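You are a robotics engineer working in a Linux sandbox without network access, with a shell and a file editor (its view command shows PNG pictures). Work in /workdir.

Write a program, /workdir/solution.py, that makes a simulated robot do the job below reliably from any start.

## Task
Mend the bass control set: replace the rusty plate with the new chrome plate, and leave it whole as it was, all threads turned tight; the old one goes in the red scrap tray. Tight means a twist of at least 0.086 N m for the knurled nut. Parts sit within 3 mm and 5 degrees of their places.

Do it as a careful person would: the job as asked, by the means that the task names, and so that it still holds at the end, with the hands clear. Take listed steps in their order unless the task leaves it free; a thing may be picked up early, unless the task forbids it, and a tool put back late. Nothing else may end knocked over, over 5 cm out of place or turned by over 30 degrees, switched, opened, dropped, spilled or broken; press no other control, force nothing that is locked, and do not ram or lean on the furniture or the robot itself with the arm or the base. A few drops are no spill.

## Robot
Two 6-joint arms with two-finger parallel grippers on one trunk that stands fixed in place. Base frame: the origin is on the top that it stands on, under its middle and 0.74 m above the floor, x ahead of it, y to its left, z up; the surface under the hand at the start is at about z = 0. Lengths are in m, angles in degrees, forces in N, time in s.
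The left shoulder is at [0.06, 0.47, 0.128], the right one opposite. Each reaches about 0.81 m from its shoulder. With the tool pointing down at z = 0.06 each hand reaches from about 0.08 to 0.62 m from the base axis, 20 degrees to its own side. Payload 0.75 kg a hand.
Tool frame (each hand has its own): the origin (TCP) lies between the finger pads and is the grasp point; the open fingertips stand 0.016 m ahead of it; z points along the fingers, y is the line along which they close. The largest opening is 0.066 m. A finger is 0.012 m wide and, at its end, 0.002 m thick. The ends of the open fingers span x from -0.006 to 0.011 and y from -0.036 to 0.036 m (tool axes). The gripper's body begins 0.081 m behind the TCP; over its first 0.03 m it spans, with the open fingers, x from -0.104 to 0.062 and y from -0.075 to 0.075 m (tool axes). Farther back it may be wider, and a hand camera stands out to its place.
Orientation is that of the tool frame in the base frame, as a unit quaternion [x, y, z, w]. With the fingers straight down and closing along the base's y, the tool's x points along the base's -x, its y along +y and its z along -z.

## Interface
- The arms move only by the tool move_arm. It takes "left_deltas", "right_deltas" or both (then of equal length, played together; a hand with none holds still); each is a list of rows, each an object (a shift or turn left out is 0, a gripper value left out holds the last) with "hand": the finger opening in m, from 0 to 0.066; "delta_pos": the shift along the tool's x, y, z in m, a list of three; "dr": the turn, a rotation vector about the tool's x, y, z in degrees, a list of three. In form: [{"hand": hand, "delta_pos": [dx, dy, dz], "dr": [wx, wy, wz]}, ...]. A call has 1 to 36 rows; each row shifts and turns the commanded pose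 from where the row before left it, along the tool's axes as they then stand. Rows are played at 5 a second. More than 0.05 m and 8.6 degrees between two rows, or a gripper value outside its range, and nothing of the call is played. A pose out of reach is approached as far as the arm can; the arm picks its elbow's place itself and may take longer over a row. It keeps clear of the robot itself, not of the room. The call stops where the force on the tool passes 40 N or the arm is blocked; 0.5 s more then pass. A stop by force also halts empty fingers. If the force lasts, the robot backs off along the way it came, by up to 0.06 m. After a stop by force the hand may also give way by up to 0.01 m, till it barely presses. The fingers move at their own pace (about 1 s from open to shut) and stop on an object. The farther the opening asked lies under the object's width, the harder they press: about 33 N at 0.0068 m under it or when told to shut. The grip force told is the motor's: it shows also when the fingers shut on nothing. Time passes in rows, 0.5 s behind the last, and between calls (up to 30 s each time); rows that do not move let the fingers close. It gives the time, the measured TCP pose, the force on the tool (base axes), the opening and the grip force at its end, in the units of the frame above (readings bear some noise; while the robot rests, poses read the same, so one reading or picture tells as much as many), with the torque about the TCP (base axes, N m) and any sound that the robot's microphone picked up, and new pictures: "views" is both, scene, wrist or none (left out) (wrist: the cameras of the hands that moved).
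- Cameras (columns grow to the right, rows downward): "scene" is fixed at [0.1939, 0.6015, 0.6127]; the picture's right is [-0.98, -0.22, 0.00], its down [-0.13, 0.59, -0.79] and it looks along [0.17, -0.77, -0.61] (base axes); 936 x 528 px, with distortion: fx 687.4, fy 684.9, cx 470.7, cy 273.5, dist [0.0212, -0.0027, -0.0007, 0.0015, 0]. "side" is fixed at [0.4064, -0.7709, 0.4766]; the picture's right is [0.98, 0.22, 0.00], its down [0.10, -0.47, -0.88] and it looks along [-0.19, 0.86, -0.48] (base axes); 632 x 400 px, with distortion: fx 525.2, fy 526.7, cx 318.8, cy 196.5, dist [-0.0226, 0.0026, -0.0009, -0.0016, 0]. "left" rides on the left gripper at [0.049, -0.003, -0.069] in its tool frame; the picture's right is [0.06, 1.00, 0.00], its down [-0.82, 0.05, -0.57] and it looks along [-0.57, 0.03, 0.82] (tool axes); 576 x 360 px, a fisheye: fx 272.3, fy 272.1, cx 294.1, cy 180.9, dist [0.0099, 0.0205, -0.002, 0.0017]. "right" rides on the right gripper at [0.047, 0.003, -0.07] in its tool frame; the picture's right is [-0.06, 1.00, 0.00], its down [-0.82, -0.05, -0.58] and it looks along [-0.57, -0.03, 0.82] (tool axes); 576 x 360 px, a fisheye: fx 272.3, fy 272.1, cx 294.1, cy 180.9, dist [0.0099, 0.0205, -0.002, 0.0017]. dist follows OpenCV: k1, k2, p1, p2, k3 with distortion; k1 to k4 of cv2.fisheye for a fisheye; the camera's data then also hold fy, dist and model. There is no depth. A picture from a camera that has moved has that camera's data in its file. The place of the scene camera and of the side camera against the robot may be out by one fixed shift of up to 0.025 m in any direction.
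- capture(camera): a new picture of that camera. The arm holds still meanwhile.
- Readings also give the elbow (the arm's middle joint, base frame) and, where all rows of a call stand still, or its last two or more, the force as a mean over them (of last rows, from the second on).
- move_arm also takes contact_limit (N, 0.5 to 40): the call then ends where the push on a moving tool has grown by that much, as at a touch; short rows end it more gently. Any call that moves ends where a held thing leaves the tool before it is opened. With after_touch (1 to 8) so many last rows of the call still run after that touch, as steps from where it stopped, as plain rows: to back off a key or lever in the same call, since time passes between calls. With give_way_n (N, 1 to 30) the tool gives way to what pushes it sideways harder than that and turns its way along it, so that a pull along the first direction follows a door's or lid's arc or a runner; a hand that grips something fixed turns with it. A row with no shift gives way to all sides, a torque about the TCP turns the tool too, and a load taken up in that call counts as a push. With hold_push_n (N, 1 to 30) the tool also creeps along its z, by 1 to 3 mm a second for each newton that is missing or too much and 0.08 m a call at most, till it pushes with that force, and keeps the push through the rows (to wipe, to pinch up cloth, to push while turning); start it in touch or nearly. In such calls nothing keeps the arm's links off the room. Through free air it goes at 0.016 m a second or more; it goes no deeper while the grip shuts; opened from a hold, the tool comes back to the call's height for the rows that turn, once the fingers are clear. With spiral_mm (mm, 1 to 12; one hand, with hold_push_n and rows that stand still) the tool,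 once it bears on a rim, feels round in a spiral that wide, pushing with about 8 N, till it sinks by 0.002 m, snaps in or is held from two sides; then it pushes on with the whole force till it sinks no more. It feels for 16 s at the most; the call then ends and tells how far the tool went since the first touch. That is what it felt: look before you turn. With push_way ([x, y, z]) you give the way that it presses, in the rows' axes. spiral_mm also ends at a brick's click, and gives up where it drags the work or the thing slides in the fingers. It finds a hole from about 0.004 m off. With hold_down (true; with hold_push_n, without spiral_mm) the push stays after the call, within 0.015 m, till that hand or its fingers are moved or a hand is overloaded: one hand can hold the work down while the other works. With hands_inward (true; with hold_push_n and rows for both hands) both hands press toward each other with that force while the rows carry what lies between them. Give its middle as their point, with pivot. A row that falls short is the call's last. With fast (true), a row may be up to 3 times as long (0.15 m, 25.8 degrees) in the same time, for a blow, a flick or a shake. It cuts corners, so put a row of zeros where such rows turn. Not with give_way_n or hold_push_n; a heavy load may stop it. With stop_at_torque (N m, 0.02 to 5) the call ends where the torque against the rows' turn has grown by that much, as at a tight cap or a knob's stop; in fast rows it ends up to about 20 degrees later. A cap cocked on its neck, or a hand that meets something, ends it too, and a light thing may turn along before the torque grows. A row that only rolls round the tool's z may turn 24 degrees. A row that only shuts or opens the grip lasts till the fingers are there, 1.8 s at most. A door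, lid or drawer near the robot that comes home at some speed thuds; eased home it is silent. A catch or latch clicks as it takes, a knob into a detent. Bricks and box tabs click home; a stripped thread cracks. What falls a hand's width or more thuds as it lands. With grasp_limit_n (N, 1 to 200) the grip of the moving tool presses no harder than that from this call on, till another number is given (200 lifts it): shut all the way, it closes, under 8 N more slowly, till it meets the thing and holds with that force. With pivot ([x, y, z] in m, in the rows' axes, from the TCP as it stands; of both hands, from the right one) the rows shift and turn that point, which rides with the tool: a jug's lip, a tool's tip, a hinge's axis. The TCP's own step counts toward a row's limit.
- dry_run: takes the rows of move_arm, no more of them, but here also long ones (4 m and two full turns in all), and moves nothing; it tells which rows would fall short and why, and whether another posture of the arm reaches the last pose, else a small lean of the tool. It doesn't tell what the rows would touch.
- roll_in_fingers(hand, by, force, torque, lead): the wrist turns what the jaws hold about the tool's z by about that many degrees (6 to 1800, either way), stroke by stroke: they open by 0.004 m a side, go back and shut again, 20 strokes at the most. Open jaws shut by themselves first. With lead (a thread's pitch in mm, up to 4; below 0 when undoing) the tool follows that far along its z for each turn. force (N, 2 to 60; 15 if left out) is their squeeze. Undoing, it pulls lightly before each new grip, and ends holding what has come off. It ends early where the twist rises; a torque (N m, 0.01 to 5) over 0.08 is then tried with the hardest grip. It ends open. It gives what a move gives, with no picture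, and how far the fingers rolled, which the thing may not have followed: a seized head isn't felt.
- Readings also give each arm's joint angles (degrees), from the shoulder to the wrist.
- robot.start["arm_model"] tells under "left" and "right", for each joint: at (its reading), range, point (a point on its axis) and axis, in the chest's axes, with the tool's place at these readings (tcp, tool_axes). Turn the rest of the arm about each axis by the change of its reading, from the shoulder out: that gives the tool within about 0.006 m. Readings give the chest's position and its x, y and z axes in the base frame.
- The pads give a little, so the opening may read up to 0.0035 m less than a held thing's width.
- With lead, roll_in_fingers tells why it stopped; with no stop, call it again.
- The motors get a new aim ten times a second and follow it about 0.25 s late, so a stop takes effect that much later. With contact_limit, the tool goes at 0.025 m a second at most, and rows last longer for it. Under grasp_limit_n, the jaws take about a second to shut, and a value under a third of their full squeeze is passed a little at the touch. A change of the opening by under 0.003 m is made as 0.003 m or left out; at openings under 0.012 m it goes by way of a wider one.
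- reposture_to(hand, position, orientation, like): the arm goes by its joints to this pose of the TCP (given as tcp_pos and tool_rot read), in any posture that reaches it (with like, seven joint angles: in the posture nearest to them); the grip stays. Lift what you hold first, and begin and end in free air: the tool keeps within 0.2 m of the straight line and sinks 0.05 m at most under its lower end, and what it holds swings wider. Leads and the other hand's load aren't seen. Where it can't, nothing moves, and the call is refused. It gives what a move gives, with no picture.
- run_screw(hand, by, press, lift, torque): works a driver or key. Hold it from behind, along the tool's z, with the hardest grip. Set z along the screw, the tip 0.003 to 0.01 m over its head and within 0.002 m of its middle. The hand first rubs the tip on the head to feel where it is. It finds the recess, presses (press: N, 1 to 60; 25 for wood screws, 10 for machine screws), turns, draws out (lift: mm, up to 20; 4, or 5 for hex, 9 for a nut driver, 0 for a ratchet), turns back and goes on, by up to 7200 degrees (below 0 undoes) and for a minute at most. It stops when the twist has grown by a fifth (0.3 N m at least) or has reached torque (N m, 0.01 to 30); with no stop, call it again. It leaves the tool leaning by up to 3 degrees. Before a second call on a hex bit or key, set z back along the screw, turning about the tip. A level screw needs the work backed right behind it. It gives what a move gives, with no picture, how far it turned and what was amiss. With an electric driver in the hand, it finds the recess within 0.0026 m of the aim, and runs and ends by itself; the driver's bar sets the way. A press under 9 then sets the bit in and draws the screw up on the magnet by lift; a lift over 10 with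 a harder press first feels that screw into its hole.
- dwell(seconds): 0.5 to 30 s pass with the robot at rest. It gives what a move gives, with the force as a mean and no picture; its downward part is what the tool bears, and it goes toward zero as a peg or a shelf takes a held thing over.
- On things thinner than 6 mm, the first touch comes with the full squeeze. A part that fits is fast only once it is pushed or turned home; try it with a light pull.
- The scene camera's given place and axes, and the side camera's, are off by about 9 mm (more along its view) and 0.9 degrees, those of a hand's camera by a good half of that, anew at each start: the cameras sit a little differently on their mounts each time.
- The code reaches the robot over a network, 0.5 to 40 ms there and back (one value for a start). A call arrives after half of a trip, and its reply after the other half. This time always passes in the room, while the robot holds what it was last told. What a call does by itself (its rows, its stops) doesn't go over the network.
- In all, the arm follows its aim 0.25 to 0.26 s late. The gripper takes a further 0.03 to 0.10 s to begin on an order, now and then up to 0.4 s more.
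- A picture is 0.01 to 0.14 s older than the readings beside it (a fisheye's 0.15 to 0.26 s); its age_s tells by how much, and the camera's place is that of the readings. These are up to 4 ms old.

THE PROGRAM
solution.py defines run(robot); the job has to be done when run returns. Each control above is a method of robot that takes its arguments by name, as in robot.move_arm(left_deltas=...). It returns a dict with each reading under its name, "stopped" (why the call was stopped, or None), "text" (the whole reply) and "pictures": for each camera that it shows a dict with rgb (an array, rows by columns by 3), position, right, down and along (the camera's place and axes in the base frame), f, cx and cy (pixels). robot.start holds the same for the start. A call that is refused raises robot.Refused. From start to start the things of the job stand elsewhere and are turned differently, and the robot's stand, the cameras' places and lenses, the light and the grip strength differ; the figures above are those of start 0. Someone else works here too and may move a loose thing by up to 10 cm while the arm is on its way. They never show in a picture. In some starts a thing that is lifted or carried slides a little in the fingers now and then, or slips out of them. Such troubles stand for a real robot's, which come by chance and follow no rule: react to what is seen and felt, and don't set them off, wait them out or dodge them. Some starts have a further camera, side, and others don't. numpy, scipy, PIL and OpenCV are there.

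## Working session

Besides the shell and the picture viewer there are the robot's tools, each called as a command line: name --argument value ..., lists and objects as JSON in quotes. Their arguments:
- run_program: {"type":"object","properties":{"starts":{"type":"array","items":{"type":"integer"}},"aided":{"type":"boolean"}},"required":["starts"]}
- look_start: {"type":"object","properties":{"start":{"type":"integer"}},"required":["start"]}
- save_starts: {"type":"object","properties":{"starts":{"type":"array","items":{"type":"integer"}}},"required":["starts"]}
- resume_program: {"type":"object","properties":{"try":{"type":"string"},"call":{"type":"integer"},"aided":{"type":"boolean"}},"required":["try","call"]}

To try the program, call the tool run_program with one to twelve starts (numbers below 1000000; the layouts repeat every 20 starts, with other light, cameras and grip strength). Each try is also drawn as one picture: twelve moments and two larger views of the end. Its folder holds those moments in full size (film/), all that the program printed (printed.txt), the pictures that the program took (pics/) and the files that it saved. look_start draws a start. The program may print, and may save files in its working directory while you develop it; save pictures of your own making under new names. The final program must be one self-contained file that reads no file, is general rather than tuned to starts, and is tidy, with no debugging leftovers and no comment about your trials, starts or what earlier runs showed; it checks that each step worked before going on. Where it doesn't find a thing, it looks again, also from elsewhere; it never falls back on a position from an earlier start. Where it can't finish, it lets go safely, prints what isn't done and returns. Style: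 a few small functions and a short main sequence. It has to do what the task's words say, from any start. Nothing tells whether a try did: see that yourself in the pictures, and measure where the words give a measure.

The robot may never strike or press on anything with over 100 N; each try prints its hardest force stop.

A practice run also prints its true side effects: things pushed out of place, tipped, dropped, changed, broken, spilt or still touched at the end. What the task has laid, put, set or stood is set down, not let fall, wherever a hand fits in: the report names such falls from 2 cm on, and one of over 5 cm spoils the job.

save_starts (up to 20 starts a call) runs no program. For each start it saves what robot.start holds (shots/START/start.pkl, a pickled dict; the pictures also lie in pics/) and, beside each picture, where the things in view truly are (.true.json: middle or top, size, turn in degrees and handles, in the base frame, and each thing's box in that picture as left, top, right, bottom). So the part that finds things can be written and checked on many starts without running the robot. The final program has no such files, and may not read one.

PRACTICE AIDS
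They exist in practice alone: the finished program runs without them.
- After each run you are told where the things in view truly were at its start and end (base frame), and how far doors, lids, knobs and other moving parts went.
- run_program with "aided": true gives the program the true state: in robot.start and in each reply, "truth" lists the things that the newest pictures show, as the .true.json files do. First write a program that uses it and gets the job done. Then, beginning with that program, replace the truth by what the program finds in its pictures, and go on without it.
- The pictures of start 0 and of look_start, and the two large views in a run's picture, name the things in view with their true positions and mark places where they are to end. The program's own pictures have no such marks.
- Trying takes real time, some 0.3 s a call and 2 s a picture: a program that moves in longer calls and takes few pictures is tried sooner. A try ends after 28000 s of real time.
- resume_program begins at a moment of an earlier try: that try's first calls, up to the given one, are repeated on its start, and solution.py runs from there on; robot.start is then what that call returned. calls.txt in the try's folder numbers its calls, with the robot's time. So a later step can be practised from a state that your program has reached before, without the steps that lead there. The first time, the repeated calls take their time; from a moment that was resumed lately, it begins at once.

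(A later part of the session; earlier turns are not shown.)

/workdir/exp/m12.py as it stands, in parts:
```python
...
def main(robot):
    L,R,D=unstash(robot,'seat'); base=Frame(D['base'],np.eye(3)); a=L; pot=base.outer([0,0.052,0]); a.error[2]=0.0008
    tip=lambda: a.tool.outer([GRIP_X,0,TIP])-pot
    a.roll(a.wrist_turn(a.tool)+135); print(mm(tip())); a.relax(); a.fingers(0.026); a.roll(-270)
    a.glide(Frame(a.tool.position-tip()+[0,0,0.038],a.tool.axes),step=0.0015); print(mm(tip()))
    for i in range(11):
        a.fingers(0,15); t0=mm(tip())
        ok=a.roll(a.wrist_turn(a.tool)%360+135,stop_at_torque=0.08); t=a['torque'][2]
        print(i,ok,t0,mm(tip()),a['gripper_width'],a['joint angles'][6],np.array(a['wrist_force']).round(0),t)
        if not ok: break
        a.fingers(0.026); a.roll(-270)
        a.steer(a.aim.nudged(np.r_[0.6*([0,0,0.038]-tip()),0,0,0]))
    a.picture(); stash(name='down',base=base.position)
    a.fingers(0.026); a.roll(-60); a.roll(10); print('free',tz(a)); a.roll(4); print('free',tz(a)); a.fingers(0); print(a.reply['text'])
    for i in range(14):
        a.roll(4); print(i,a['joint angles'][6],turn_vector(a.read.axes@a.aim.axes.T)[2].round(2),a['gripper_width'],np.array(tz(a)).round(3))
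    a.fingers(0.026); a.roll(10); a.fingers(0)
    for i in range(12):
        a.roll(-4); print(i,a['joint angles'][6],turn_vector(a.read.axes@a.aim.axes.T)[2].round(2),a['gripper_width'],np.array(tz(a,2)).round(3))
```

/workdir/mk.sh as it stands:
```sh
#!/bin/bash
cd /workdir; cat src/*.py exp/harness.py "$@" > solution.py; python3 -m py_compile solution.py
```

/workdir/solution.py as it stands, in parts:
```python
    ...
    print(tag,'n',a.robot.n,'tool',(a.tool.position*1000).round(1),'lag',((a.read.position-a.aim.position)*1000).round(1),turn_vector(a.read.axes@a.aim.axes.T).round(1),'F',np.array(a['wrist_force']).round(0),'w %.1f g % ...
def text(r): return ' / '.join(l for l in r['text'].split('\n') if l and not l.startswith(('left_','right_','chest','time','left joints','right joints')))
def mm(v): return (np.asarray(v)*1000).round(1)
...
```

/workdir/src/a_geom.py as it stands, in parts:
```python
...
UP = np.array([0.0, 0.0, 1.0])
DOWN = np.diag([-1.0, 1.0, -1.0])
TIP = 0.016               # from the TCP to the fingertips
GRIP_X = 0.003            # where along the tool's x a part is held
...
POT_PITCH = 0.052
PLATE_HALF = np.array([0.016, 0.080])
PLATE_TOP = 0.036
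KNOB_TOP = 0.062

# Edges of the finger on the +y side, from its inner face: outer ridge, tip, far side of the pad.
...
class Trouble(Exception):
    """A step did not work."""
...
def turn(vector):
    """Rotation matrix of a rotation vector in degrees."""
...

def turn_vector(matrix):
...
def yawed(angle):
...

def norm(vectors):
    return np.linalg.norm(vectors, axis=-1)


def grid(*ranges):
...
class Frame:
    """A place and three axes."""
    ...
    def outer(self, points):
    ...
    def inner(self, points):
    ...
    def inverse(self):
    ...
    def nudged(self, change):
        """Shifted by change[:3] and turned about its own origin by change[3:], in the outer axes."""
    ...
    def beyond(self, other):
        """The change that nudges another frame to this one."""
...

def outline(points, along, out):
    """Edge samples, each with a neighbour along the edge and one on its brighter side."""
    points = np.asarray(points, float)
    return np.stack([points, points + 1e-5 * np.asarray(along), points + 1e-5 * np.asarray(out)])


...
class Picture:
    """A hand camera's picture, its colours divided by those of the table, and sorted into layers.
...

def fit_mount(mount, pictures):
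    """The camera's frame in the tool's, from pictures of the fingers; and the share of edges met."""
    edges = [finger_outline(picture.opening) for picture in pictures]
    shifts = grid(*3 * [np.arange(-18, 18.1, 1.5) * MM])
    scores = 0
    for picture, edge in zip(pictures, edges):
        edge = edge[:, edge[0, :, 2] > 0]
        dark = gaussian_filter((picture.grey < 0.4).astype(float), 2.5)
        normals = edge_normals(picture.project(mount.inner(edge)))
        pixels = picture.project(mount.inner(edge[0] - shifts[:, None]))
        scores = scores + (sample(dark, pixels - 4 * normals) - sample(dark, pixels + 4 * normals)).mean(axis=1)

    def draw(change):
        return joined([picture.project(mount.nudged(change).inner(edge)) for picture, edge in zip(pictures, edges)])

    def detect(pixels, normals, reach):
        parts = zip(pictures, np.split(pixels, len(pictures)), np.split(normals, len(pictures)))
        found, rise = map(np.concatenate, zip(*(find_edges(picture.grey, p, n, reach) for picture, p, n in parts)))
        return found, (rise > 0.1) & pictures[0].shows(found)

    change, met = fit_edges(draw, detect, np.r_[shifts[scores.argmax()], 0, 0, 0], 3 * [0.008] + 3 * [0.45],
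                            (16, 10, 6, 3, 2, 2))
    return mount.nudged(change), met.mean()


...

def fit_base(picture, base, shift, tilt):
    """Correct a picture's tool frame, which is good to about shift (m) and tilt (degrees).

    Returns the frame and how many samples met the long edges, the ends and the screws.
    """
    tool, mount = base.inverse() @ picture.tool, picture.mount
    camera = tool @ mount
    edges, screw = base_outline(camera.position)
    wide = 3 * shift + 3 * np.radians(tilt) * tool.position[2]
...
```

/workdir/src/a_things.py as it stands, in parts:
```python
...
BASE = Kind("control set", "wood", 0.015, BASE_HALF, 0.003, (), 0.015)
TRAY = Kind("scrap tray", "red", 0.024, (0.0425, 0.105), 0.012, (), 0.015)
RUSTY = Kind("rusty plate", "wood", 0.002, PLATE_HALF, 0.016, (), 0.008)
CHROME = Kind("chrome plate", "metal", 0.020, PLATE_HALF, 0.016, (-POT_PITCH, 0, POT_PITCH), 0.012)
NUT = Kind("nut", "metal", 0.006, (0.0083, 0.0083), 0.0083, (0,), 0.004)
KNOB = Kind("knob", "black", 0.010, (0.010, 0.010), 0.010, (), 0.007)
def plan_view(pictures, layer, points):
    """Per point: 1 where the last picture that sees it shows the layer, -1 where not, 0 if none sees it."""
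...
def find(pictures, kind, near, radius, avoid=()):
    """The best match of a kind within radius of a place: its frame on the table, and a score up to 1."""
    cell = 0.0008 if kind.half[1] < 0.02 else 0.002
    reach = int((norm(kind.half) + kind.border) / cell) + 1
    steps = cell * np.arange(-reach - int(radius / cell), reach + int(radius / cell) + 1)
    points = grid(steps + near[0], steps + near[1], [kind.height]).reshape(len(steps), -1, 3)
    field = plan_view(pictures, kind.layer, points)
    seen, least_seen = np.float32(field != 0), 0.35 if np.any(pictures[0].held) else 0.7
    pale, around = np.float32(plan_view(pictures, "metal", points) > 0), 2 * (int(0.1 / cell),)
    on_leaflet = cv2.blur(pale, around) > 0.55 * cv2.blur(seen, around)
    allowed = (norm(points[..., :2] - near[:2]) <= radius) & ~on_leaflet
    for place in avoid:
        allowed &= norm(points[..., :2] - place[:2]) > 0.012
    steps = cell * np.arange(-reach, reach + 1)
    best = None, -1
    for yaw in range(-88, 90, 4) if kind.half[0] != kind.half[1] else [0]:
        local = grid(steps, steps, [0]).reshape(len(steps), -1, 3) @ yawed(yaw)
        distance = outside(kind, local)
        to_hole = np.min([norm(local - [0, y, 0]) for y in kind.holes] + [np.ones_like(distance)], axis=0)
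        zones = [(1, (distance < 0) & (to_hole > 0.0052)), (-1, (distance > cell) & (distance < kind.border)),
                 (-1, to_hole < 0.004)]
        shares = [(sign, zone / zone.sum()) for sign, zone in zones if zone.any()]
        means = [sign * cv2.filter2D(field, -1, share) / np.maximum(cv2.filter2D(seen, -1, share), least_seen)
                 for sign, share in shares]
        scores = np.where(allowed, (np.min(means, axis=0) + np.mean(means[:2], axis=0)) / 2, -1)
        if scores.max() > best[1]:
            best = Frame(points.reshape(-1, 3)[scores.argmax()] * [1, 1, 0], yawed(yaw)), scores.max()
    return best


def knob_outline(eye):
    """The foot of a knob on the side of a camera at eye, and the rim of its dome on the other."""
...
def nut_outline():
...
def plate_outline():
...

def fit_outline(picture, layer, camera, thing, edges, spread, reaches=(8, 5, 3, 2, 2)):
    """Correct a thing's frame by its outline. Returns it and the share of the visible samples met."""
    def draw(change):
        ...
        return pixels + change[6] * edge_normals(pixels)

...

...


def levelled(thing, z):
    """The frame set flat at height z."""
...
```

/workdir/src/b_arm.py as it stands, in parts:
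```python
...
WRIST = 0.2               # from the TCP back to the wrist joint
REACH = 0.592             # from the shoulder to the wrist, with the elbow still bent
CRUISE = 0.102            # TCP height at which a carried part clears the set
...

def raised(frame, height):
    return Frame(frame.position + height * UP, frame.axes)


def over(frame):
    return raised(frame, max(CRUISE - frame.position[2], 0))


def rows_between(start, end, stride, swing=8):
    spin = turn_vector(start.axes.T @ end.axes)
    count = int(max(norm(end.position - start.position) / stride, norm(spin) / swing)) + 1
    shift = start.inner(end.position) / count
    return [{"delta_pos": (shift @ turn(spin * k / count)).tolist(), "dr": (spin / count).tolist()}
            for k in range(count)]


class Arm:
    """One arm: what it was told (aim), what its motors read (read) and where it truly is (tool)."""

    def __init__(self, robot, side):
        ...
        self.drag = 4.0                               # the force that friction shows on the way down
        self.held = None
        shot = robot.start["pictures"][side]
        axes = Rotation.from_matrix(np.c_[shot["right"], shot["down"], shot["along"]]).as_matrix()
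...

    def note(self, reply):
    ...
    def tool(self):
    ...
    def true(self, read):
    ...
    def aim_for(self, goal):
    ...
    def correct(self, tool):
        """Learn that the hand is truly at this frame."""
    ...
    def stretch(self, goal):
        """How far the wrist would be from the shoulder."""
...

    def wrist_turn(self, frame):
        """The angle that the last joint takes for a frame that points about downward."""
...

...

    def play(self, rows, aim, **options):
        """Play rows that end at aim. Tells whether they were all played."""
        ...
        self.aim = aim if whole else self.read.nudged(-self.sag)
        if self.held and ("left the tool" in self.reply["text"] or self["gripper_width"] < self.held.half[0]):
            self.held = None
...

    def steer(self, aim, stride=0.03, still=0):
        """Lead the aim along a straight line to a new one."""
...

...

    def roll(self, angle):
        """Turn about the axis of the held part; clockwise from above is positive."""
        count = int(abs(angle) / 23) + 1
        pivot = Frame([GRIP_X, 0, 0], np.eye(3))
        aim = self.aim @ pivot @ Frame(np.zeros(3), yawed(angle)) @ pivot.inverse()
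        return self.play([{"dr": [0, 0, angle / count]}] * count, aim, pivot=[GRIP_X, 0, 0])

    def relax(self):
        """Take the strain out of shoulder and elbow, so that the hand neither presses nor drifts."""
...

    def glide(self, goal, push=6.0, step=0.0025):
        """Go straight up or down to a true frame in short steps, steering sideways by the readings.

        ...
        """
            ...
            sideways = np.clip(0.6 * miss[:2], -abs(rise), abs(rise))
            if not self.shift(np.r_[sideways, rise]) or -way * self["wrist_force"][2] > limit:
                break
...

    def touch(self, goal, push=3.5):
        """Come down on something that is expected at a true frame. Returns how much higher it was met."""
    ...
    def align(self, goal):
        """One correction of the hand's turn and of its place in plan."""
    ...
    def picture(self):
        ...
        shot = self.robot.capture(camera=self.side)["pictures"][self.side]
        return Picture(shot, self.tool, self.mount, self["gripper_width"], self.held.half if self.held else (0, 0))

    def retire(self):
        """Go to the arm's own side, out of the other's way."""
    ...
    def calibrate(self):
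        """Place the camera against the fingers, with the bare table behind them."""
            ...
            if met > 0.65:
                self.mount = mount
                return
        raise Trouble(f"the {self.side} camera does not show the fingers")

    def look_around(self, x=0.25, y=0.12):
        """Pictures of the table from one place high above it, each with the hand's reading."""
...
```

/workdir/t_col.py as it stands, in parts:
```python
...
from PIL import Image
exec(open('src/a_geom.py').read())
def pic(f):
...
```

View /workdir/pics/m1.png

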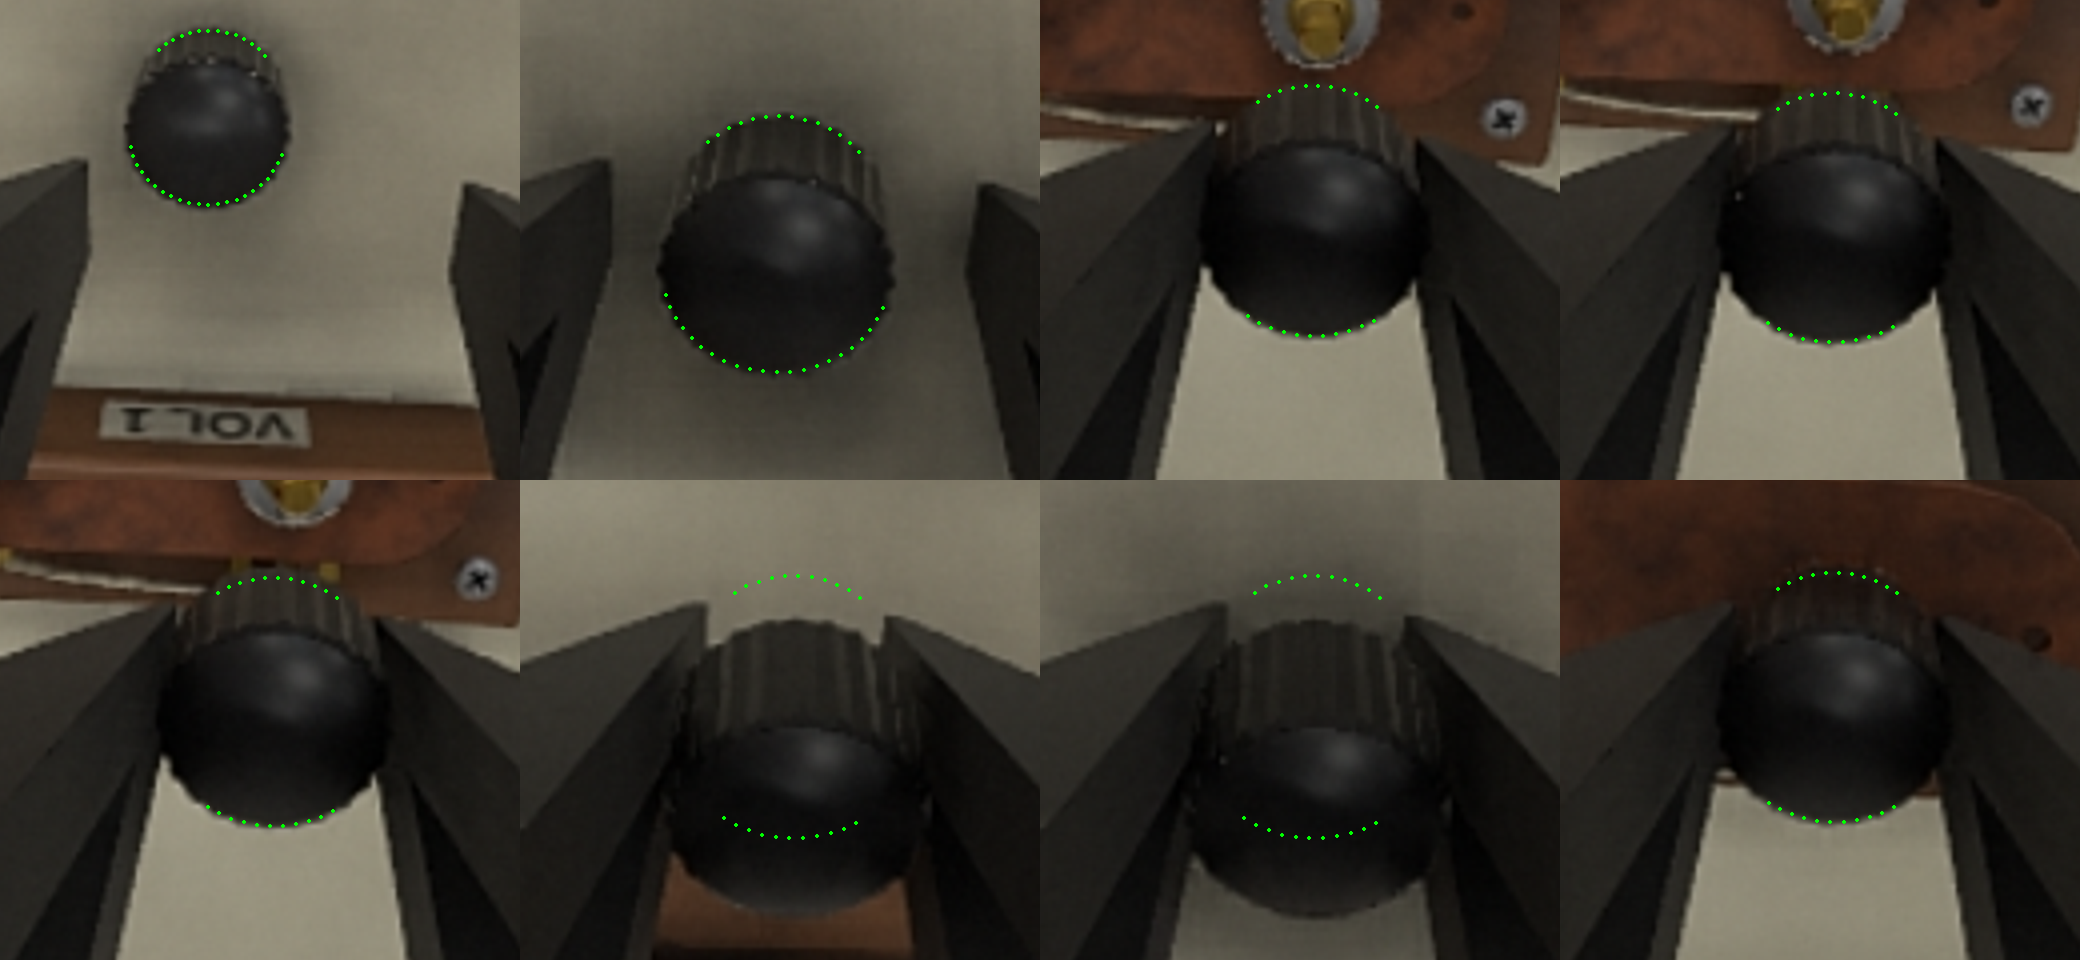

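```bash
cd /workdir && python3 - <<'E'
p='src/a_geom.py'; s=open(p).read()
s=s.replace('''def norm(vectors):''','''def wrapped(angle):
    return (angle + 180) % 360 - 180


def norm(vectors):''')
s=s.replace('''def outline(points, along, out):''','''def raised(frame, height):
    return Frame(frame.position + height * UP, frame.axes)


def spun(frame, angle):
    """The frame turned about its own z."""
    return Frame(frame.position, frame.axes @ yawed(angle))


def levelled(frame, z):
    """The frame set flat at height z."""
    return Frame(np.r_[frame.position[:2], z], yawed(frame.yaw))


def outline(points, along, out):''')
open(p,'w').write(s)

p='src/a_things.py'; s=open(p).read()
s=s[:s.index('def levelled')].rstrip()+'\n'
s=s.replace('within radius of a place: its frame','within radius of a frame: its own frame')
s=s.replace('grid(steps + near[0], steps + near[1], [kind.height])','grid(steps + near.position[0], steps + near.position[1], [kind.height])')
s=s.replace('points[..., :2] - near[:2]','points[..., :2] - near.position[:2]')
s=s.replace('points[..., :2] - place[:2]','points[..., :2] - place.position[:2]')
s=s.replace('for yaw in range(-88, 90, 4) if kind.half[0] != kind.half[1] else [0]:','for yaw in near.yaw + (np.arange(-90, 90, 3) if kind.half[0] != kind.half[1] else np.zeros(1)):')
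s=s.replace('best = None, -1','best = near, -1')
open(p,'w').write(s)

p='src/b_arm.py'; s=open(p).read()
s=s.replace('''def raised(frame, height):
    return Frame(frame.position + height * UP, frame.axes)


''','')
s=s.replace('''        self.held = None
        shot = robot''','''        self.held = self.load = None                  # the kind of what it carries, and its frame in the tool's
        self.tint, self.views = None, []
        shot = robot''')
old=s[s.index('    def wrist_turn(self'):s.index('    def play(self')]
new='''    def within_reach(self, goal):
        """The goal, drawn toward the shoulder as far as it has to be."""
        inward = (self.shoulder - goal.position) * [1, 1, 0]
        while self.stretch(goal) > REACH:
            goal = Frame(goal.position + 0.02 * inward, goal.axes)
        return goal

    def bearing(self, frame):
        outward = frame.outer([0, 0, -WRIST]) - self.shoulder
        return np.degrees(np.arctan2(outward[1], outward[0]))

    def wrist_turn(self, frame):
        """The angle that the last joint takes for a frame that points about downward."""
        return wrapped(frame.yaw - self.bearing(frame))

    def route(self, goal):
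        """The aims that lead to a true frame, turning the hand the way round that the wrist allows."""
        end = self.aim_for(goal)
        swing = self.wrist_turn(end) + self.bearing(end) - self.wrist_turn(self.aim) - self.bearing(self.aim)
        midway = Frame((self.aim.position + end.position) / 2, yawed(swing / 2) @ self.aim.axes)
        return [self.aim, midway, end] if abs(swing) > 60 else [self.aim, end]

    def reaches(self, goal):
        """Whether the hand can come down on a frame from above."""
        if self.stretch(over(goal)) > REACH or abs(self.wrist_turn(goal)) > 150:
            return False
        rows = rows_along(self.route(over(goal)) + [self.aim_for(goal)], stride=1, swing=180)
        return "short" not in self.robot.dry_run(**{self.side + "_deltas": rows})["text"]

'''
s=s.replace(old,new)
old=s[s.index('def rows_between('):s.index('class Arm:')]
new='''def rows_along(path, stride, swing=8):
    rows = []
    for start, end in zip(path, path[1:]):
        spin = turn_vector(start.axes.T @ end.axes)
        count = int(max(norm(end.position - start.position) / stride, norm(spin) / swing)) + 1
        shift = start.inner(end.position) / count
        rows += [{"delta_pos": (shift @ turn(spin * k / count)).tolist(), "dr": (spin / count).tolist()}
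                 for k in range(count)]
    return rows


'''
s=s.replace(old,new)
old=s[s.index('    def steer(self'):s.index('    def roll(self')]
new='''    def steer(self, aim, stride=0.015):
        """Lead the aim along a straight line to a new one."""
        return self.play(rows_along([self.aim, aim], stride), aim)

    def shift(self, vector):
        return self.steer(self.aim.nudged(np.r_[vector, 0, 0, 0]))

    def move(self, goal):
        path = self.route(goal)
        return self.play(rows_along(path, stride=0.03), path[-1])

    def rise(self):
        if self.tool.position[2] < CRUISE - 0.005:
            self.shift((CRUISE + 0.012 - self.tool.position[2]) * UP)

    def travel(self, goal):
        """Go over everything to the point above a goal, arriving from above."""
        self.rise()
        self.move(raised(over(goal), 0.012))
        self.steer(raised(self.aim, -0.012), stride=0.004)

    def fingers(self, opening):
        self.held = None
        self.play([{"hand": opening}, {}, {}], self.aim)

    def grasp(self, kind):
        """Shut the fingers. Tells whether they closed on something as wide as that kind."""
        self.fingers(0)
        if -0.0045 < self["gripper_width"] - 2 * kind.half[0] < 0.002:
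            self.held = kind
        return self.held is not None

    def let_go(self, opening):
        self.relax()
        self.fingers(opening)
        self.glide(raised(self.tool, 0.02))
        self.rise()

'''
s=s.replace(old,new)
s=s.replace('''        return Picture(shot, self.tool, self.mount, self["gripper_width"], self.held.half if self.held else (0, 0))''',
'''        held = self.held.half if self.held else (0, 0)
        return Picture(shot, self.tool, self.mount, self["gripper_width"], held, self.tint)''')
s=s.replace('''                self.mount = mount
''','''                self.mount, self.tint = mount, pictures[-1].tint
''')
old=s[s.index('    def look_around('):]
new='''    def look_around(self, eye):
        """Pictures of the table with the camera at one place high above it, each with the hand's reading."""
        views = []
        self.travel(self.within_reach(Frame(eye - 0.08 * UP, DOWN)))
        for pitch in (-24, -6, 12, 30):
            axes = turn([0, pitch, 0]) @ DOWN
            self.move(self.within_reach(Frame(eye - axes @ self.mount.position, axes)))
            views.append((self.picture(), self.read))
        self.move(self.within_reach(Frame(eye - 0.08 * UP, DOWN)))
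        return views
'''
s=s.replace(old,new)
open(p,'w').write(s)
E
cat > src/c_bench.py <<'E'


# ---------------------------------------------------------------- finding the way on the bench

FOUND = 0.42              # the least score of a true match
SMALL_OPENING = 0.034


class Part:
    """A part of the job: its seat on the set, and where it was last known to lie when off it."""

    def __init__(self, kind, seat, place=None):
        self.kind, self.seat, self.place = kind, seat, place


class Bench:
    """Both arms, the frames of the set's base and of the tray, and the parts."""

    def __init__(self, robot):
        self.arms = [Arm(robot, "left"), Arm(robot, "right")]
        self.arm = self.base = self.tray = None
        self.knobs, self.nuts, self.rusty, self.chrome = [], [], None, None

    def use(self, arm):
        """Make an arm the one at work, once the other is out of its way."""
        if self.arm not in (None, arm):
            self.arm.retire()
        self.arm = arm
        return arm

    def nearest_arm(self, place):
        return self.use(min(self.arms, key=lambda arm: norm(place.position - arm.shoulder)))

    def taken(self, but):
        """Where the knobs and nuts are, but for one."""
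        return [part.place or part.seat for part in self.knobs + self.nuts if part is not but]


def upright_load(depth=0.0):
    """A knob's or nut's frame in the tool's, its foot that far beyond the fingertips."""
    return Frame([GRIP_X, 0, TIP + depth], DOWN)


def plate_load(lean):
    """A plate's frame in the tool's, held across its middle by a hand that leans along it."""
    axes = (yawed(90) @ turn([0, lean, 0]) @ DOWN).T
    return Frame([GRIP_X, 0, TIP - 0.004] - axes @ (0.001 * UP), axes)


def sight(arm, base, lost=False):
    """Learn from a picture of the set where the hand truly is. Returns the picture."""
    picture = arm.picture()
    for wide in (True,) if lost else (False, True):
        if wide:
            picture.tool = base @ find([picture], BASE, base, 0.08)[0].inverse() @ picture.tool
            picture.tool = fit_base(picture, base, 0.008, 4)[0]
        tool, (long_edges, ends, screws) = fit_base(picture, base, 0.004, 1.5)
        if long_edges >= 25 and ends + screws >= 10:
            arm.correct(tool)
            picture.tool = tool
            return picture
    raise Trouble("the set does not show where it should")


def lookout(arm, base, aside=0.0):
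    """Where the hand's camera has the whole set before it."""
    return arm.within_reach(Frame(base.outer([-0.01, aside * arm.sign, 0.14]), base.axes @ DOWN))


def measure_base(arm, base):
    """The base's frame, from two sightings between which the hand goes a known way."""
    seen, read = [], []
    for aside in (0.1, 0.0):
        arm.travel(lookout(arm, base, aside))
        sight(arm, base, lost=True)
        seen.append(arm.tool)
        read.append(arm.read.position)
    ways = np.array([read[1] - read[0], seen[1].position - seen[0].position])
    angles = np.degrees(np.arctan2(ways[:, 1], ways[:, 0]))
    axes = yawed(wrapped(angles[0] - angles[1]))
    change = Frame((read[1] - axes @ seen[1].position) * [1, 1, 0], axes)
    arm.correct(change @ seen[1])
    return change @ base


def best_match(bench, kind, near):
    """A large thing's frame from either arm's first look around, or else from a new search."""
    thing, score = max((find(arm.views, kind, near, 0.4) for arm in bench.arms), key=lambda match: match[1])
    return thing if score > FOUND else search(bench.arm, kind, near)


def survey(bench):
    """Find the set, the tray and the new plate, and tie both hands to the set."""
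    views = {}
    for arm in bench.arms:
        arm.calibrate()
        arm.retire()
    for arm in bench.arms:
        views[arm] = bench.use(arm).look_around(np.array([0.25, 0.12 * arm.sign, 0.33]))
        arm.views = [picture for picture, _ in views[arm]]
    base = best_match(bench, BASE, Frame([0.3, 0, 0], np.eye(3)))
    first = bench.nearest_arm(base)
    base = bench.base = measure_base(first, base)
    for arm in sorted(bench.arms, key=lambda arm: arm is not first):
        if arm is not first:
            bench.use(arm).travel(lookout(arm, base))
            sight(arm, base, lost=True)
        for picture, read in views[arm]:
            picture.tool = arm.true(read)
    pots = [Frame(base.outer([0, k * POT_PITCH, 0]), base.axes) for k in (-1, 0, 1)]
    bench.knobs = [Part(KNOB, raised(pot, KNOB_FOOT)) for pot in pots]
    bench.nuts = [Part(NUT, raised(pot, PLATE_TOP)) for pot in pots]
    bench.rusty = Part(RUSTY, raised(base, PLATE_TOP - 0.002))
    bench.chrome = Part(CHROME, bench.rusty.seat, best_match(bench, CHROME, base))
    bench.tray = best_match(bench, TRAY, base)


def search(arm, kind, near, avoid=()):
    """Look for a thing that is not where it was: from above that place, then from all round it."""
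    for x, y, radius in ((0, 0, 0.14), (-0.06, 0.1, 0.3), (-0.06, -0.1, 0.3), (0, 0.2 * arm.sign, 0.45)):
        eye = np.r_[np.clip(near.position[0] + x, 0.2, 0.3), near.position[1] + y, 0.27]
        thing, score = find([picture for picture, _ in arm.look_around(eye)], kind, near, radius, avoid)
        if score > FOUND:
            return thing
    raise Trouble(f"the {kind.name} was not found")


def hover(arm, kind, thing, grip, avoid=()):
    """Bring the hand over a loose thing, wherever it is by now; grip(thing) is the hand's frame at it."""
    for _ in range(6):
        arm.travel(grip(thing))
        seen, score = find([arm.picture()], kind, thing, 0.03, avoid)
        if score < FOUND:
            seen = search(arm, kind, thing, avoid)
        elif norm(seen.position - thing.position) < 0.008 and abs(wrapped(seen.yaw - thing.yaw)) < 7:
            return seen
        thing = seen
    raise Trouble(f"the hand did not get over the {kind.name}")


def approach(bench, goal):
    """Bring the hand truly over a goal on the set, which it sights while facing it. Returns the picture."""
    arm = bench.arm
    swing = wrapped(goal.yaw - bench.base.yaw)
    facing = goal @ PIVOT @ spun(PIVOT.inverse(), 0) if swing == 0 else rolled(goal, swing)
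    arm.travel(raised(over(facing), 0.08 * norm(goal.axes[:2, 2])))
    for _ in range(3):
        before = arm.tool
        picture = sight(arm, bench.base)
        change = arm.tool.beyond(before)
        if norm(change[:3]) < 0.003 and norm(change[3:]) < 1.5:
            break
        arm.travel(raised(over(facing), 0.08 * norm(goal.axes[:2, 2])))
    if abs(swing) > 10:
        arm.roll(-swing)
    arm.align(goal)
    return picture


def free_spots(bench, part):
    """Places on the bare table which the arm at work reaches, the nearest to a part's seat first."""
    arm, base = bench.arm, bench.base
    steps = np.arange(-0.3, 0.3, 0.004)
    points = base.outer(grid(steps, steps, [0])).reshape(len(steps), -1, 3)
    bare = cv2.medianBlur(np.uint8(plan_view(arm.views, "table", points) > 0), 3)
    room = 0.004 * cv2.distanceTransform(bare, cv2.DIST_L2, 5)
    spots = points[(room > 0.04) & (points[..., 0] < base.position[0])]
    for place in bench.taken(but=part):
        spots = spots[norm(spots[:, :2] - place.position[:2]) > 0.044]
    while len(spots):
        spot = Frame(spots[norm(spots - part.seat.position).argmin()], base.axes)
        if arm.reaches(spot @ upright_load().inverse()):
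            yield spot
        spots = spots[norm(spots - spot.position) > 0.015]
E
python3 - <<'E'
p='/workdir/src/c_bench.py'; s=open(p).read()
s=s.replace("facing = goal @ PIVOT @ spun(PIVOT.inverse(), 0) if swing == 0 else rolled(goal, swing)\n    arm.travel(raised(over(facing), 0.08 * norm(goal.axes[:2, 2])))\n    for _ in range(3):\n        before = arm.tool",
"facing = raised(over(rolled(goal, swing)), PLATE_HALF[1] * norm(goal.axes[:2, 2]))\n    for _ in range(3):\n        arm.travel(facing)\n        before = arm.tool")
s=s.replace("            break\n        arm.travel(raised(over(facing), 0.08 * norm(goal.axes[:2, 2])))\n","            break\n")
open(p,'w').write(s)
p='/workdir/src/b_arm.py'; s=open(p).read()
s=s.replace('''def rows_along(''','''def rolled(tool, angle):
    """A tool frame turned about the axis of the held part; clockwise from above is positive."""
    pivot = Frame([GRIP_X, 0, 0], np.eye(3))
    return spun(tool @ pivot, angle) @ pivot.inverse()


def rows_along(''')
old=s[s.index('    def roll(self'):s.index('    def relax(self')]
new='''    def roll(self, angle):
        count = int(abs(angle) / 23) + 1
        return self.play([{"dr": [0, 0, angle / count]}] * count, rolled(self.aim, angle), pivot=[GRIP_X, 0, 0])

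'''
s=s.replace(old,new)
open(p,'w').write(s)
p='/workdir/src/a_geom.py'; s=open(p).read()
s=s.replace("KNOB_TOP = 0.062\n","THREAD_TOP = 0.041        # of a nut's foot, where its thread takes\nTHREAD_TURN = 2250        # degrees from there to the plate\nKNOB_FOOT = 0.044\nKNOB_TOP = 0.062\n")
open(p,'w').write(s)
E
cat > src/d_job.py <<'E'


# ---------------------------------------------------------------- knobs and nuts

STROKE = 270              # degrees that the wrist turns between two grips
NUT_OPENING = 0.026
TIGHT = 0.14              # N m above the free-running twist


def fit_small(picture, kind, camera, thing, between=None):
    """Correct a knob's or nut's frame across its axis; between is the gap that it shows through."""
    if kind is KNOB:
        layer, edges = picture.light, knob_outline(thing.inner(camera.position))
    else:
        layer, edges = picture.blue, nut_outline()
    if between:
        edges = edges[:, abs(edges[0, :, 1]) < between / 2 - 0.0025]
    return fit_outline(picture, layer, camera, thing, edges, [0.003, 0.002, 1e-5, 0.01, 0.01, 0.01], (6, 4, 3, 2))


def look_at_load(arm, picture):
    """Where a held knob or nut sits in the fingers."""
    load, met = fit_small(picture, arm.held, arm.mount, arm.load, between=arm["gripper_width"])
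    if met < 0.4:
        raise Trouble(f"the {arm.held.name} sits askew in the fingers")
    return load


def park(bench, part):
    """Stand the held knob or nut on a free place on the table."""
    arm = bench.arm
    around = grid(*2 * [np.linspace(-0.024, 0.024, 13)], [0])
    for spot in free_spots(bench, part):
        goal = spot @ arm.load.inverse()
        arm.travel(goal)
        if (plan_view([arm.picture()], "table", spot.outer(around)) < -0.5).mean() < 0.05:
            arm.align(goal)
            arm.touch(goal)
            part.place = levelled(arm.tool @ arm.load, 0)
            arm.let_go(SMALL_OPENING)
            part.place = hover(arm, part.kind, part.place, upright_grip, bench.taken(but=part))
            return
    raise Trouble(f"there is no room for the {part.kind.name}")


def upright_grip(thing):
    return thing @ upright_load().inverse()


def pick_up(bench, part):
    """Take a knob or nut from the table, with the fingertips level with its foot."""
    arm, kind = bench.arm, part.kind
    arm.fingers(SMALL_OPENING)
    part.place = hover(arm, kind, part.place, upright_grip, bench.taken(but=part))
    arm.align(upright_grip(part.place))
    arm.glide(raised(upright_grip(part.place), 0.035))
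    picture = arm.picture()
    seen, score = find([picture], kind, part.place, 0.008)
    if score < FOUND:
        raise Trouble(f"the {kind.name} is no longer under the hand")
    part.place = fit_small(picture, kind, arm.tool @ arm.mount, seen)[0]
    arm.touch(upright_grip(part.place))
    arm.relax()
    if not arm.grasp(kind):
        raise Trouble(f"the fingers missed the {kind.name}")
    arm.load = upright_load()
    arm.glide(raised(arm.tool, 0.01))
    arm.load = look_at_load(arm, arm.picture())


def lower_on_shaft(bench, seat, slack):
    """Thread the held knob or nut over its shaft, till it bears within slack of the seat."""
    arm = bench.arm
    goal = seat @ arm.load.inverse()
    load = look_at_load(arm, approach(bench, goal))
    if norm(load.position - arm.load.position) > 0.001:
        raise Trouble(f"the {arm.held.name} has slid in the fingers")
    if arm.touch(goal) > slack:
        raise Trouble(f"the {arm.held.name} did not go over its shaft")


def pull_knob(bench, knob):
    arm = bench.arm
    arm.load = upright_load(0.002)
    goal = knob.seat @ arm.load.inverse()
    arm.fingers(SMALL_OPENING)
    approach(bench, goal)
    if not arm.glide(goal):
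        raise Trouble("the fingers did not get beside the knob")
    arm.relax()
    if not arm.grasp(KNOB) or not arm.glide(raised(arm.tool, 0.016), push=25):
        raise Trouble("the knob did not come off")


def push_knob(bench, knob):
    arm = bench.arm
    lower_on_shaft(bench, knob.seat, slack=0.004)
    while "snap" not in arm.reply["text"]:
        if arm["wrist_force"][2] > 27 or arm.tool.position[2] < KNOB_FOOT + TIP - 0.004:
            raise Trouble("the knob did not snap home")
        arm.shift(-0.0012 * UP)
    knob.place = None
    arm.let_go(SMALL_OPENING)


def regrip(arm, nut, wrist_turn, height):
    """Let the nut go, turn the wrist to the start of a stroke, and take the nut again."""
    arm.fingers(NUT_OPENING)
    arm.roll(arm.wrist_turn(arm.tool) - wrist_turn)
    arm.shift(0.6 * (nut.seat.outer(height * UP) - arm.tool.outer([GRIP_X, 0, TIP])))
    if not arm.grasp(NUT):
        raise Trouble("the nut is not on its shaft")


def stroke_start(arm, seat, wrist_turn):
    """The seat, turned so that a hand that holds a nut on it has its wrist at that angle."""
    return spun(seat, wrist_turn - arm.wrist_turn(upright_grip(seat)))


def undo_nut(bench, nut):
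    arm = bench.arm
    goal = upright_grip(raised(stroke_start(arm, nut.seat, -STROKE / 2), 0.002))
    arm.fingers(NUT_OPENING)
    approach(bench, goal)
    if not arm.glide(goal):
        raise Trouble("the fingers did not get beside the nut")
    arm.relax()
    for turned in range(0, 2 * THREAD_TURN, STROKE):
        regrip(arm, nut, -STROKE / 2, 0.002 + 0.003 * min(turned / THREAD_TURN, 1))
        arm.roll(-STROKE)
        if turned + STROKE > THREAD_TURN:
            arm.load = upright_load(arm.tool.position[2] - TIP - THREAD_TOP)
            if arm.glide(raised(arm.tool, 0.004), step=0.0015) and arm.glide(raised(arm.tool, 0.014)):
                return
            arm.relax()
    raise Trouble("the nut did not come off")


def tighten_stroke(arm, nut, twists):
    """One stroke in small steps; twists gathers what the free nut takes. Tells whether it is tight."""
    while arm.wrist_turn(arm.tool) > -STROKE / 2:
        arm.roll(10)
        free = np.percentile(twists[:-3], 85)
        if arm["torque"][2] > free + TIGHT and arm.torque_at_rest() > free + TIGHT:
            return True
        if arm["torque"][2] < free + 0.06:
            twists.append(arm["torque"][2])
        if norm((arm.tool.outer([GRIP_X, 0, TIP]) - nut.seat.position)[:2]) > 0.0035:
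            break
    return False


def drive_nut(bench, nut):
    arm = bench.arm
    lower_on_shaft(bench, levelled(stroke_start(arm, nut.seat, STROKE / 2), THREAD_TOP), slack=0.008)
    arm.roll(STROKE)
    nut.place, twists = None, []
    arm.relax()
    for turned in range(STROKE, 2 * THREAD_TURN, STROKE):
        regrip(arm, nut, STROKE / 2, 0.002)
        if turned + STROKE < THREAD_TURN - 300:
            arm.roll(STROKE)
            twists.append(arm["torque"][2])
        elif tighten_stroke(arm, nut, twists):
            arm.fingers(NUT_OPENING)
            arm.let_go(NUT_OPENING)
            return
    raise Trouble("the nut does not get tight")


# ---------------------------------------------------------------- plates

PLATE_OPENING = 0.046


def either_way(arm, thing, load):
    """The hand's frame that has a plate at thing, whichever way round it reaches best; or None."""
    goals = [spun(thing, angle) @ load.inverse() for angle in (0, 180)]
    goals.sort(key=lambda goal: arm.stretch(goal) + 1e-4 * abs(arm.wrist_turn(goal)))
    return next((goal for goal in goals if arm.reaches(goal)), None)


def plate_goal(arm, thing):
    goal = either_way(arm, thing, arm.load)
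    if goal is None:
        raise Trouble("the plate's place is out of reach")
    return goal


def choose_plate_grip(bench, *places):
    """Set to work the arm, with the most upright hand, that can have a plate at all these places."""
    bench.arm.retire()
    for lean in (0, 8, -8, 16, -16, 24, -24):
        for arm in sorted(bench.arms, key=lambda arm: sum(norm(place.position - arm.shoulder) for place in places)):
            if all(either_way(arm, place, plate_load(lean)) for place in places):
                bench.use(arm).load = plate_load(lean)
                return arm
    raise Trouble("no arm reaches both of the plate's places")


def scrap_rusty_plate(bench):
    rusty = bench.rusty
    arm = choose_plate_grip(bench, rusty.seat, raised(bench.tray, 0.008))
    goal = plate_goal(arm, rusty.seat)
    arm.fingers(PLATE_OPENING)
    approach(bench, goal)
    if not arm.glide(goal):
        raise Trouble("the fingers did not get beside the rusty plate")
    arm.relax()
    if not arm.grasp(RUSTY) or not arm.glide(raised(arm.tool, 0.028), push=10):
        raise Trouble("the rusty plate did not come off")
    bench.tray = hover(arm, TRAY, bench.tray, lambda tray: plate_goal(arm, raised(tray, 0.008)))
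    goal = plate_goal(arm, raised(bench.tray, 0.008))
    arm.align(goal)
    arm.touch(goal)
    arm.let_go(0.038)
    arm.picture()


def look_at_chrome(arm, plate, spread):
    picture = arm.picture()
    seen, met = fit_outline(picture, picture.blue, arm.tool @ arm.mount, plate, plate_outline(), spread,
                            (14, 10, 6, 3, 2, 2))
    if met < 0.4:
        raise Trouble("the chrome plate is no longer under the hand")
    plate = levelled(seen, plate.position[2])
    arm.correct(plate @ seen.inverse() @ arm.tool)
    return plate


def look_at_held_plate(arm, picture):
    load, met = fit_outline(picture, picture.blue, arm.mount, arm.load, plate_outline(),
                            [0.002, 0.0007, 0.0015, 1, 3, 1.5])
    if met < 0.4:
        raise Trouble("the chrome plate sits askew in the fingers")
    return load


def fit_chrome_plate(bench):
    chrome = bench.chrome
    arm = choose_plate_grip(bench, raised(chrome.place, 0.018), chrome.seat)
    arm.fingers(PLATE_OPENING)
    chrome.place = hover(arm, CHROME, chrome.place, lambda plate: plate_goal(arm, raised(plate, 0.018)))
    plate = plate_goal(arm, raised(chrome.place, 0.018)) @ arm.load
    plate = look_at_chrome(arm, plate, [0.005, 0.005, 0.002, 0.5, 0.7, 3])
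    arm.align(plate @ arm.load.inverse())
    arm.glide(raised(plate, 0.03) @ arm.load.inverse())
    plate = look_at_chrome(arm, plate, [0.002, 0.002, 0.002, 0.5, 0.7, 1])
    arm.glide(plate @ arm.load.inverse())
    arm.relax()
    if not arm.grasp(CHROME):
        raise Trouble("the fingers missed the chrome plate")
    arm.glide(raised(arm.tool, 0.015))
    arm.load = look_at_held_plate(arm, arm.picture())
    goal = plate_goal(arm, chrome.seat)
    seat = goal @ arm.load
    arm.load = look_at_held_plate(arm, approach(bench, goal))
    if arm.touch(seat @ arm.load.inverse(), push=6) > 0.003:
        raise Trouble("the chrome plate did not go over the shafts")
    arm.let_go(PLATE_OPENING)
    arm.picture()


# ---------------------------------------------------------------- the job

def take_off(bench, part, remove):
    bench.nearest_arm(part.seat)
    remove(bench, part)
    park(bench, part)


def put_back(bench, part, fasten):
    bench.nearest_arm(part.seat)
    pick_up(bench, part)
    fasten(bench, part)


def run(robot):
    bench = Bench(robot)
    survey(bench)
    for knob in bench.knobs:
        take_off(bench, knob, pull_knob)
    for nut in reversed(bench.nuts):
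        take_off(bench, nut, undo_nut)
    scrap_rusty_plate(bench)
    fit_chrome_plate(bench)
    for nut in reversed(bench.nuts):
        put_back(bench, nut, drive_nut)
    for knob in bench.knobs:
        put_back(bench, knob, push_knob)
    bench.arm.retire()
E
python3 - <<'E'
p='/workdir/src/b_arm.py'; s=open(p).read()
s=s.replace('''    def relax(self):''','''    def torque_at_rest(self):
        """The twist about the upright that the motors show, as the mean of a few readings."""
        twists = []
        for _ in range(3):
            self.note(self.robot.dwell(seconds=0.5))
            twists.append(self["torque"][2])
        return np.mean(twists)

    def relax(self):''')
open(p,'w').write(s)
E
cat > exp/harness.py <<'E'

import pickle as _pk, os as _os, traceback as _tb, time as _time
np.set_printoptions(precision=2,suppress=True,linewidth=200)
LOG=[]; ARMS={}; TRACE=[]; SPY=[None]; BENCH=[None]; DEPTH=[0]
_init=Arm.__init__
def _init2(s,robot,side): _init(s,robot,side); ARMS[side]=s
Arm.__init__=_init2
_binit=Bench.__init__
def _binit2(s,robot): _binit(s,robot); BENCH[0]=s
Bench.__init__=_binit2
def tr(*a): TRACE.append('%4d %s'%(SPY[0].n,'  '*DEPTH[0])+' '.join(str(x) for x in a))
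def _plain(v):
    if isinstance(v,Frame): return ('F',v.position,v.axes)
    if isinstance(v,Kind): return ('K',v.name)
    if isinstance(v,Arm): return ('A',v.side)
    if isinstance(v,Part): return ('Q',_plain(vars(v)))
    if isinstance(v,Picture): return ('P',v.shot,_plain(v.tool),_plain(v.mount),v.opening,v.held,v.tint)
    if isinstance(v,dict): return {k:_plain(x) for k,x in v.items()}
    if isinstance(v,list): return [_plain(x) for x in v]
    if isinstance(v,tuple): return ('T',[_plain(x) for x in v])
    return v
def _live(v):
    if isinstance(v,tuple):
        if v[0]=='F': return Frame(v[1],v[2])
        if v[0]=='K': return [k for k in globals().values() if isinstance(k,Kind) and k.name==v[1]][0]
        if v[0]=='A': return ARMS[v[1]]
        if v[0]=='Q': q=Part.__new__(Part); vars(q).update(_live(v[1])); return q
        if v[0]=='P': return Picture(v[1],_live(v[2]),_live(v[3]),*v[4:])
        return tuple(_live(x) for x in v[1])
    if isinstance(v,dict): return {k:_live(x) for k,x in v.items()}
    if isinstance(v,list): return [_live(x) for x in v]
    return v
_pinit=Picture.__init__
def _pinit2(s,shot,*a): _pinit(s,shot,*a); s.shot=shot
Picture.__init__=_pinit2
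STATES={}
def _snap():
    b=BENCH[0]
    STATES[SPY[0].n]=dict(bench=_plain(vars(b)),arms={a.side:_plain({k:v for k,v in vars(a).items() if k not in('robot','reply')}) for a in b.arms})
def restore(robot,run,n):
    S=_pk.load(open('/workdir/runs/%s/log.pkl'%run,'rb'))['states'][n]; robot.n=n
    b=Bench.__new__(Bench); BENCH[0]=b
    for side in S['arms']: a=Arm.__new__(Arm); a.robot=robot; ARMS[side]=a
    for side,v in S['arms'].items(): vars(ARMS[side]).update(_live(v)); ARMS[side].note(robot.dwell(seconds=0.5))
    vars(b).update(_live(S['bench'])); return b
class Spy:
    def __init__(s,robot): s._r=robot; s.start=robot.start; s.Refused=robot.Refused; s.n=0; SPY[0]=s
    def __getattr__(s,name):
        f=getattr(s._r,name)
        def call(**k):
            r=f(**k); s.n+=1
            rec=dict(n=s.n,name=name,k=k,r=dict(r))
            if name=='capture':
                a=ARMS.get(k['camera'])
                if a is not None: rec['arm']=dict(read=(a.read.position,a.read.axes),tool=(a.tool.position,a.tool.axes),error=a.error.copy(),mount=(a.mount.position,a.mount.axes),opening=a['gripper_width'],side=a.side,held=tuple(a.held.half) if a.held else (0,0),tint=a.tint,load=(a.load.position,a.load.axes) if a.load else None)
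            LOG.append(rec)
            if name=='dry_run':
                if 'short' in r['text']: tr('[dry]',r['text'][:160].replace('\n',' / '))
            elif name!='capture' and text(r): tr('[%s] %s'%(name,text(r)[:200]))
            return r
        return call
def truth(robot,name): return [t for t in robot.start['truth'] if t['name']==name]
def text(r): return ' / '.join(l for l in r['text'].split('\n') if l and not l.startswith(('left_','right_','chest','time','left joints','right joints')))
def mm(v): return (np.asarray(v)*1000).round(1)
def err(a): return np.r_[a.error*[1e3,1e3,1e3,1,1,1],turn_vector(a.twist.axes)[2]].round(1)
def fr(f): return '%s %s'%(mm(f.position),turn_vector(f.axes@(DOWN if f.axes[2,2]<0 else np.eye(3))).round(1))
def state(a): return '%s tip %s F %s w %.1f'%(a.side[0],mm(a.tool.outer([GRIP_X,0,TIP])),np.array(a['wrist_force']).round(0),a['gripper_width']*1e3)
def _wrap(owner,name,say):
    f=getattr(owner,name) if owner else globals().get(name)
    if f is None: return
    def g(*a,**k):
        r=f(*a,**k); m=say(r,*a,**k)
        if m: tr(name,m)
        return r
    setattr(owner,name,g) if owner else globals().__setitem__(name,g)
def _step(name):
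    f=globals().get(name)
    if f is None: return
    def g(*a,**k):
        if DEPTH[0]==0 and BENCH[0] and name!='survey': _snap()
        tr('>>',name,*[x.kind.name+str(mm(x.seat.position[1])) for x in a if isinstance(x,Part)]); DEPTH[0]+=1
        try: return f(*a,**k)
        except Trouble as e:
            if not getattr(e,'told',0): e.told=1; tr('!!',name,repr(e)); print(SPY[0].n,name,repr(e))
            raise
        finally: DEPTH[0]-=1
    globals()[name]=g
_wrap(None,'find',lambda r,p,k,near,rad,*a,**kw:'%s r%d %s d %s s %.2f'%(k.name,rad*1e3,fr(r[0]),mm(r[0].position-near.position)[:2],r[1]))
_wrap(None,'fit_base',lambda r,p,*a:'%s d %s'%(r[1],(r[0].beyond(p.tool)*[1e3,1e3,1e3,1,1,1]).round(1)))
_wrap(None,'fit_outline',lambda r,p,l,c,t,*a:'%s d %s q %.2f'%(fr(r[0]),(r[0].beyond(t)*[1e3,1e3,1e3,1,1,1]).round(1),r[1]))
_wrap(None,'fit_mount',lambda r,*a:'%.2f'%r[1])
_wrap(None,'measure_base',lambda r,*a:fr(r))
_wrap(Arm,'correct',lambda r,a,t:'%s %s'%(a.side[0],err(a)))
_wrap(Arm,'glide',lambda r,a,g,*x,**k:'%s miss %s %s'%(r,(a.tool.beyond(g)*[1e3,1e3,1e3,1,1,1]).round(1),state(a)))
_wrap(Arm,'grasp',lambda r,a,k:'%s %s'%(r,state(a)))
_wrap(Arm,'roll',lambda r,a,x,**k:'%d tz %.2f j %d %s'%(x,a['torque'][2],a['joint angles'][6],state(a)) if a['gripper_width']<0.02 else '')
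_wrap(Arm,'torque_at_rest',lambda r,a:'%.3f'%r)
for _n in 'survey take_off put_back park pick_up pull_knob push_knob undo_nut drive_nut scrap_rusty_plate fit_chrome_plate search approach hover choose_plate_grip replace_plate persist stand_up'.split(): _step(_n)
_run=run
def run(robot):
    spy=Spy(robot); t0=_time.time()
    try: globals().get('main',_run)(spy)
    except Exception: print(_tb.format_exc()[-700:]); tr(_tb.format_exc())
    finally:
        print('calls',spy.n,'real',round(_time.time()-t0))
        _pk.dump(dict(log=LOG,start=dict(robot.start),states=STATES),open('log.pkl','wb')); open('trace.txt','w').write('\n'.join(TRACE)+'\n')
E
./mk.sh && python3 - <<'E'
import pickle,glob
for f in glob.glob('/workdir/runs/*/log.pkl'):
    for l in pickle.load(open(f,'rb'))['log']:
        if l['name']=='dry_run': print(f,l['r']['text'][:300]); break
E
grep -h -i -m3 "short\|rows" runs/00[2-5]*/printed.txt | cut -c1-300 | head -20
```

```text
{'stopped': None, 'text': 'right hand would fall short: row 1 (row 1: the arm is stretched; short by 0.09 m and 0.0 degrees; no clear posture reaches the last pose from here)', 'right hand would fall short': 'row 1 (row 1: the arm is stretched; short by 0.09 m and 0.0 degrees; no clear posture reachTraceback (most recent call last):
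  File "<stdin>", line 4, in <module>
KeyError: 'name'
```

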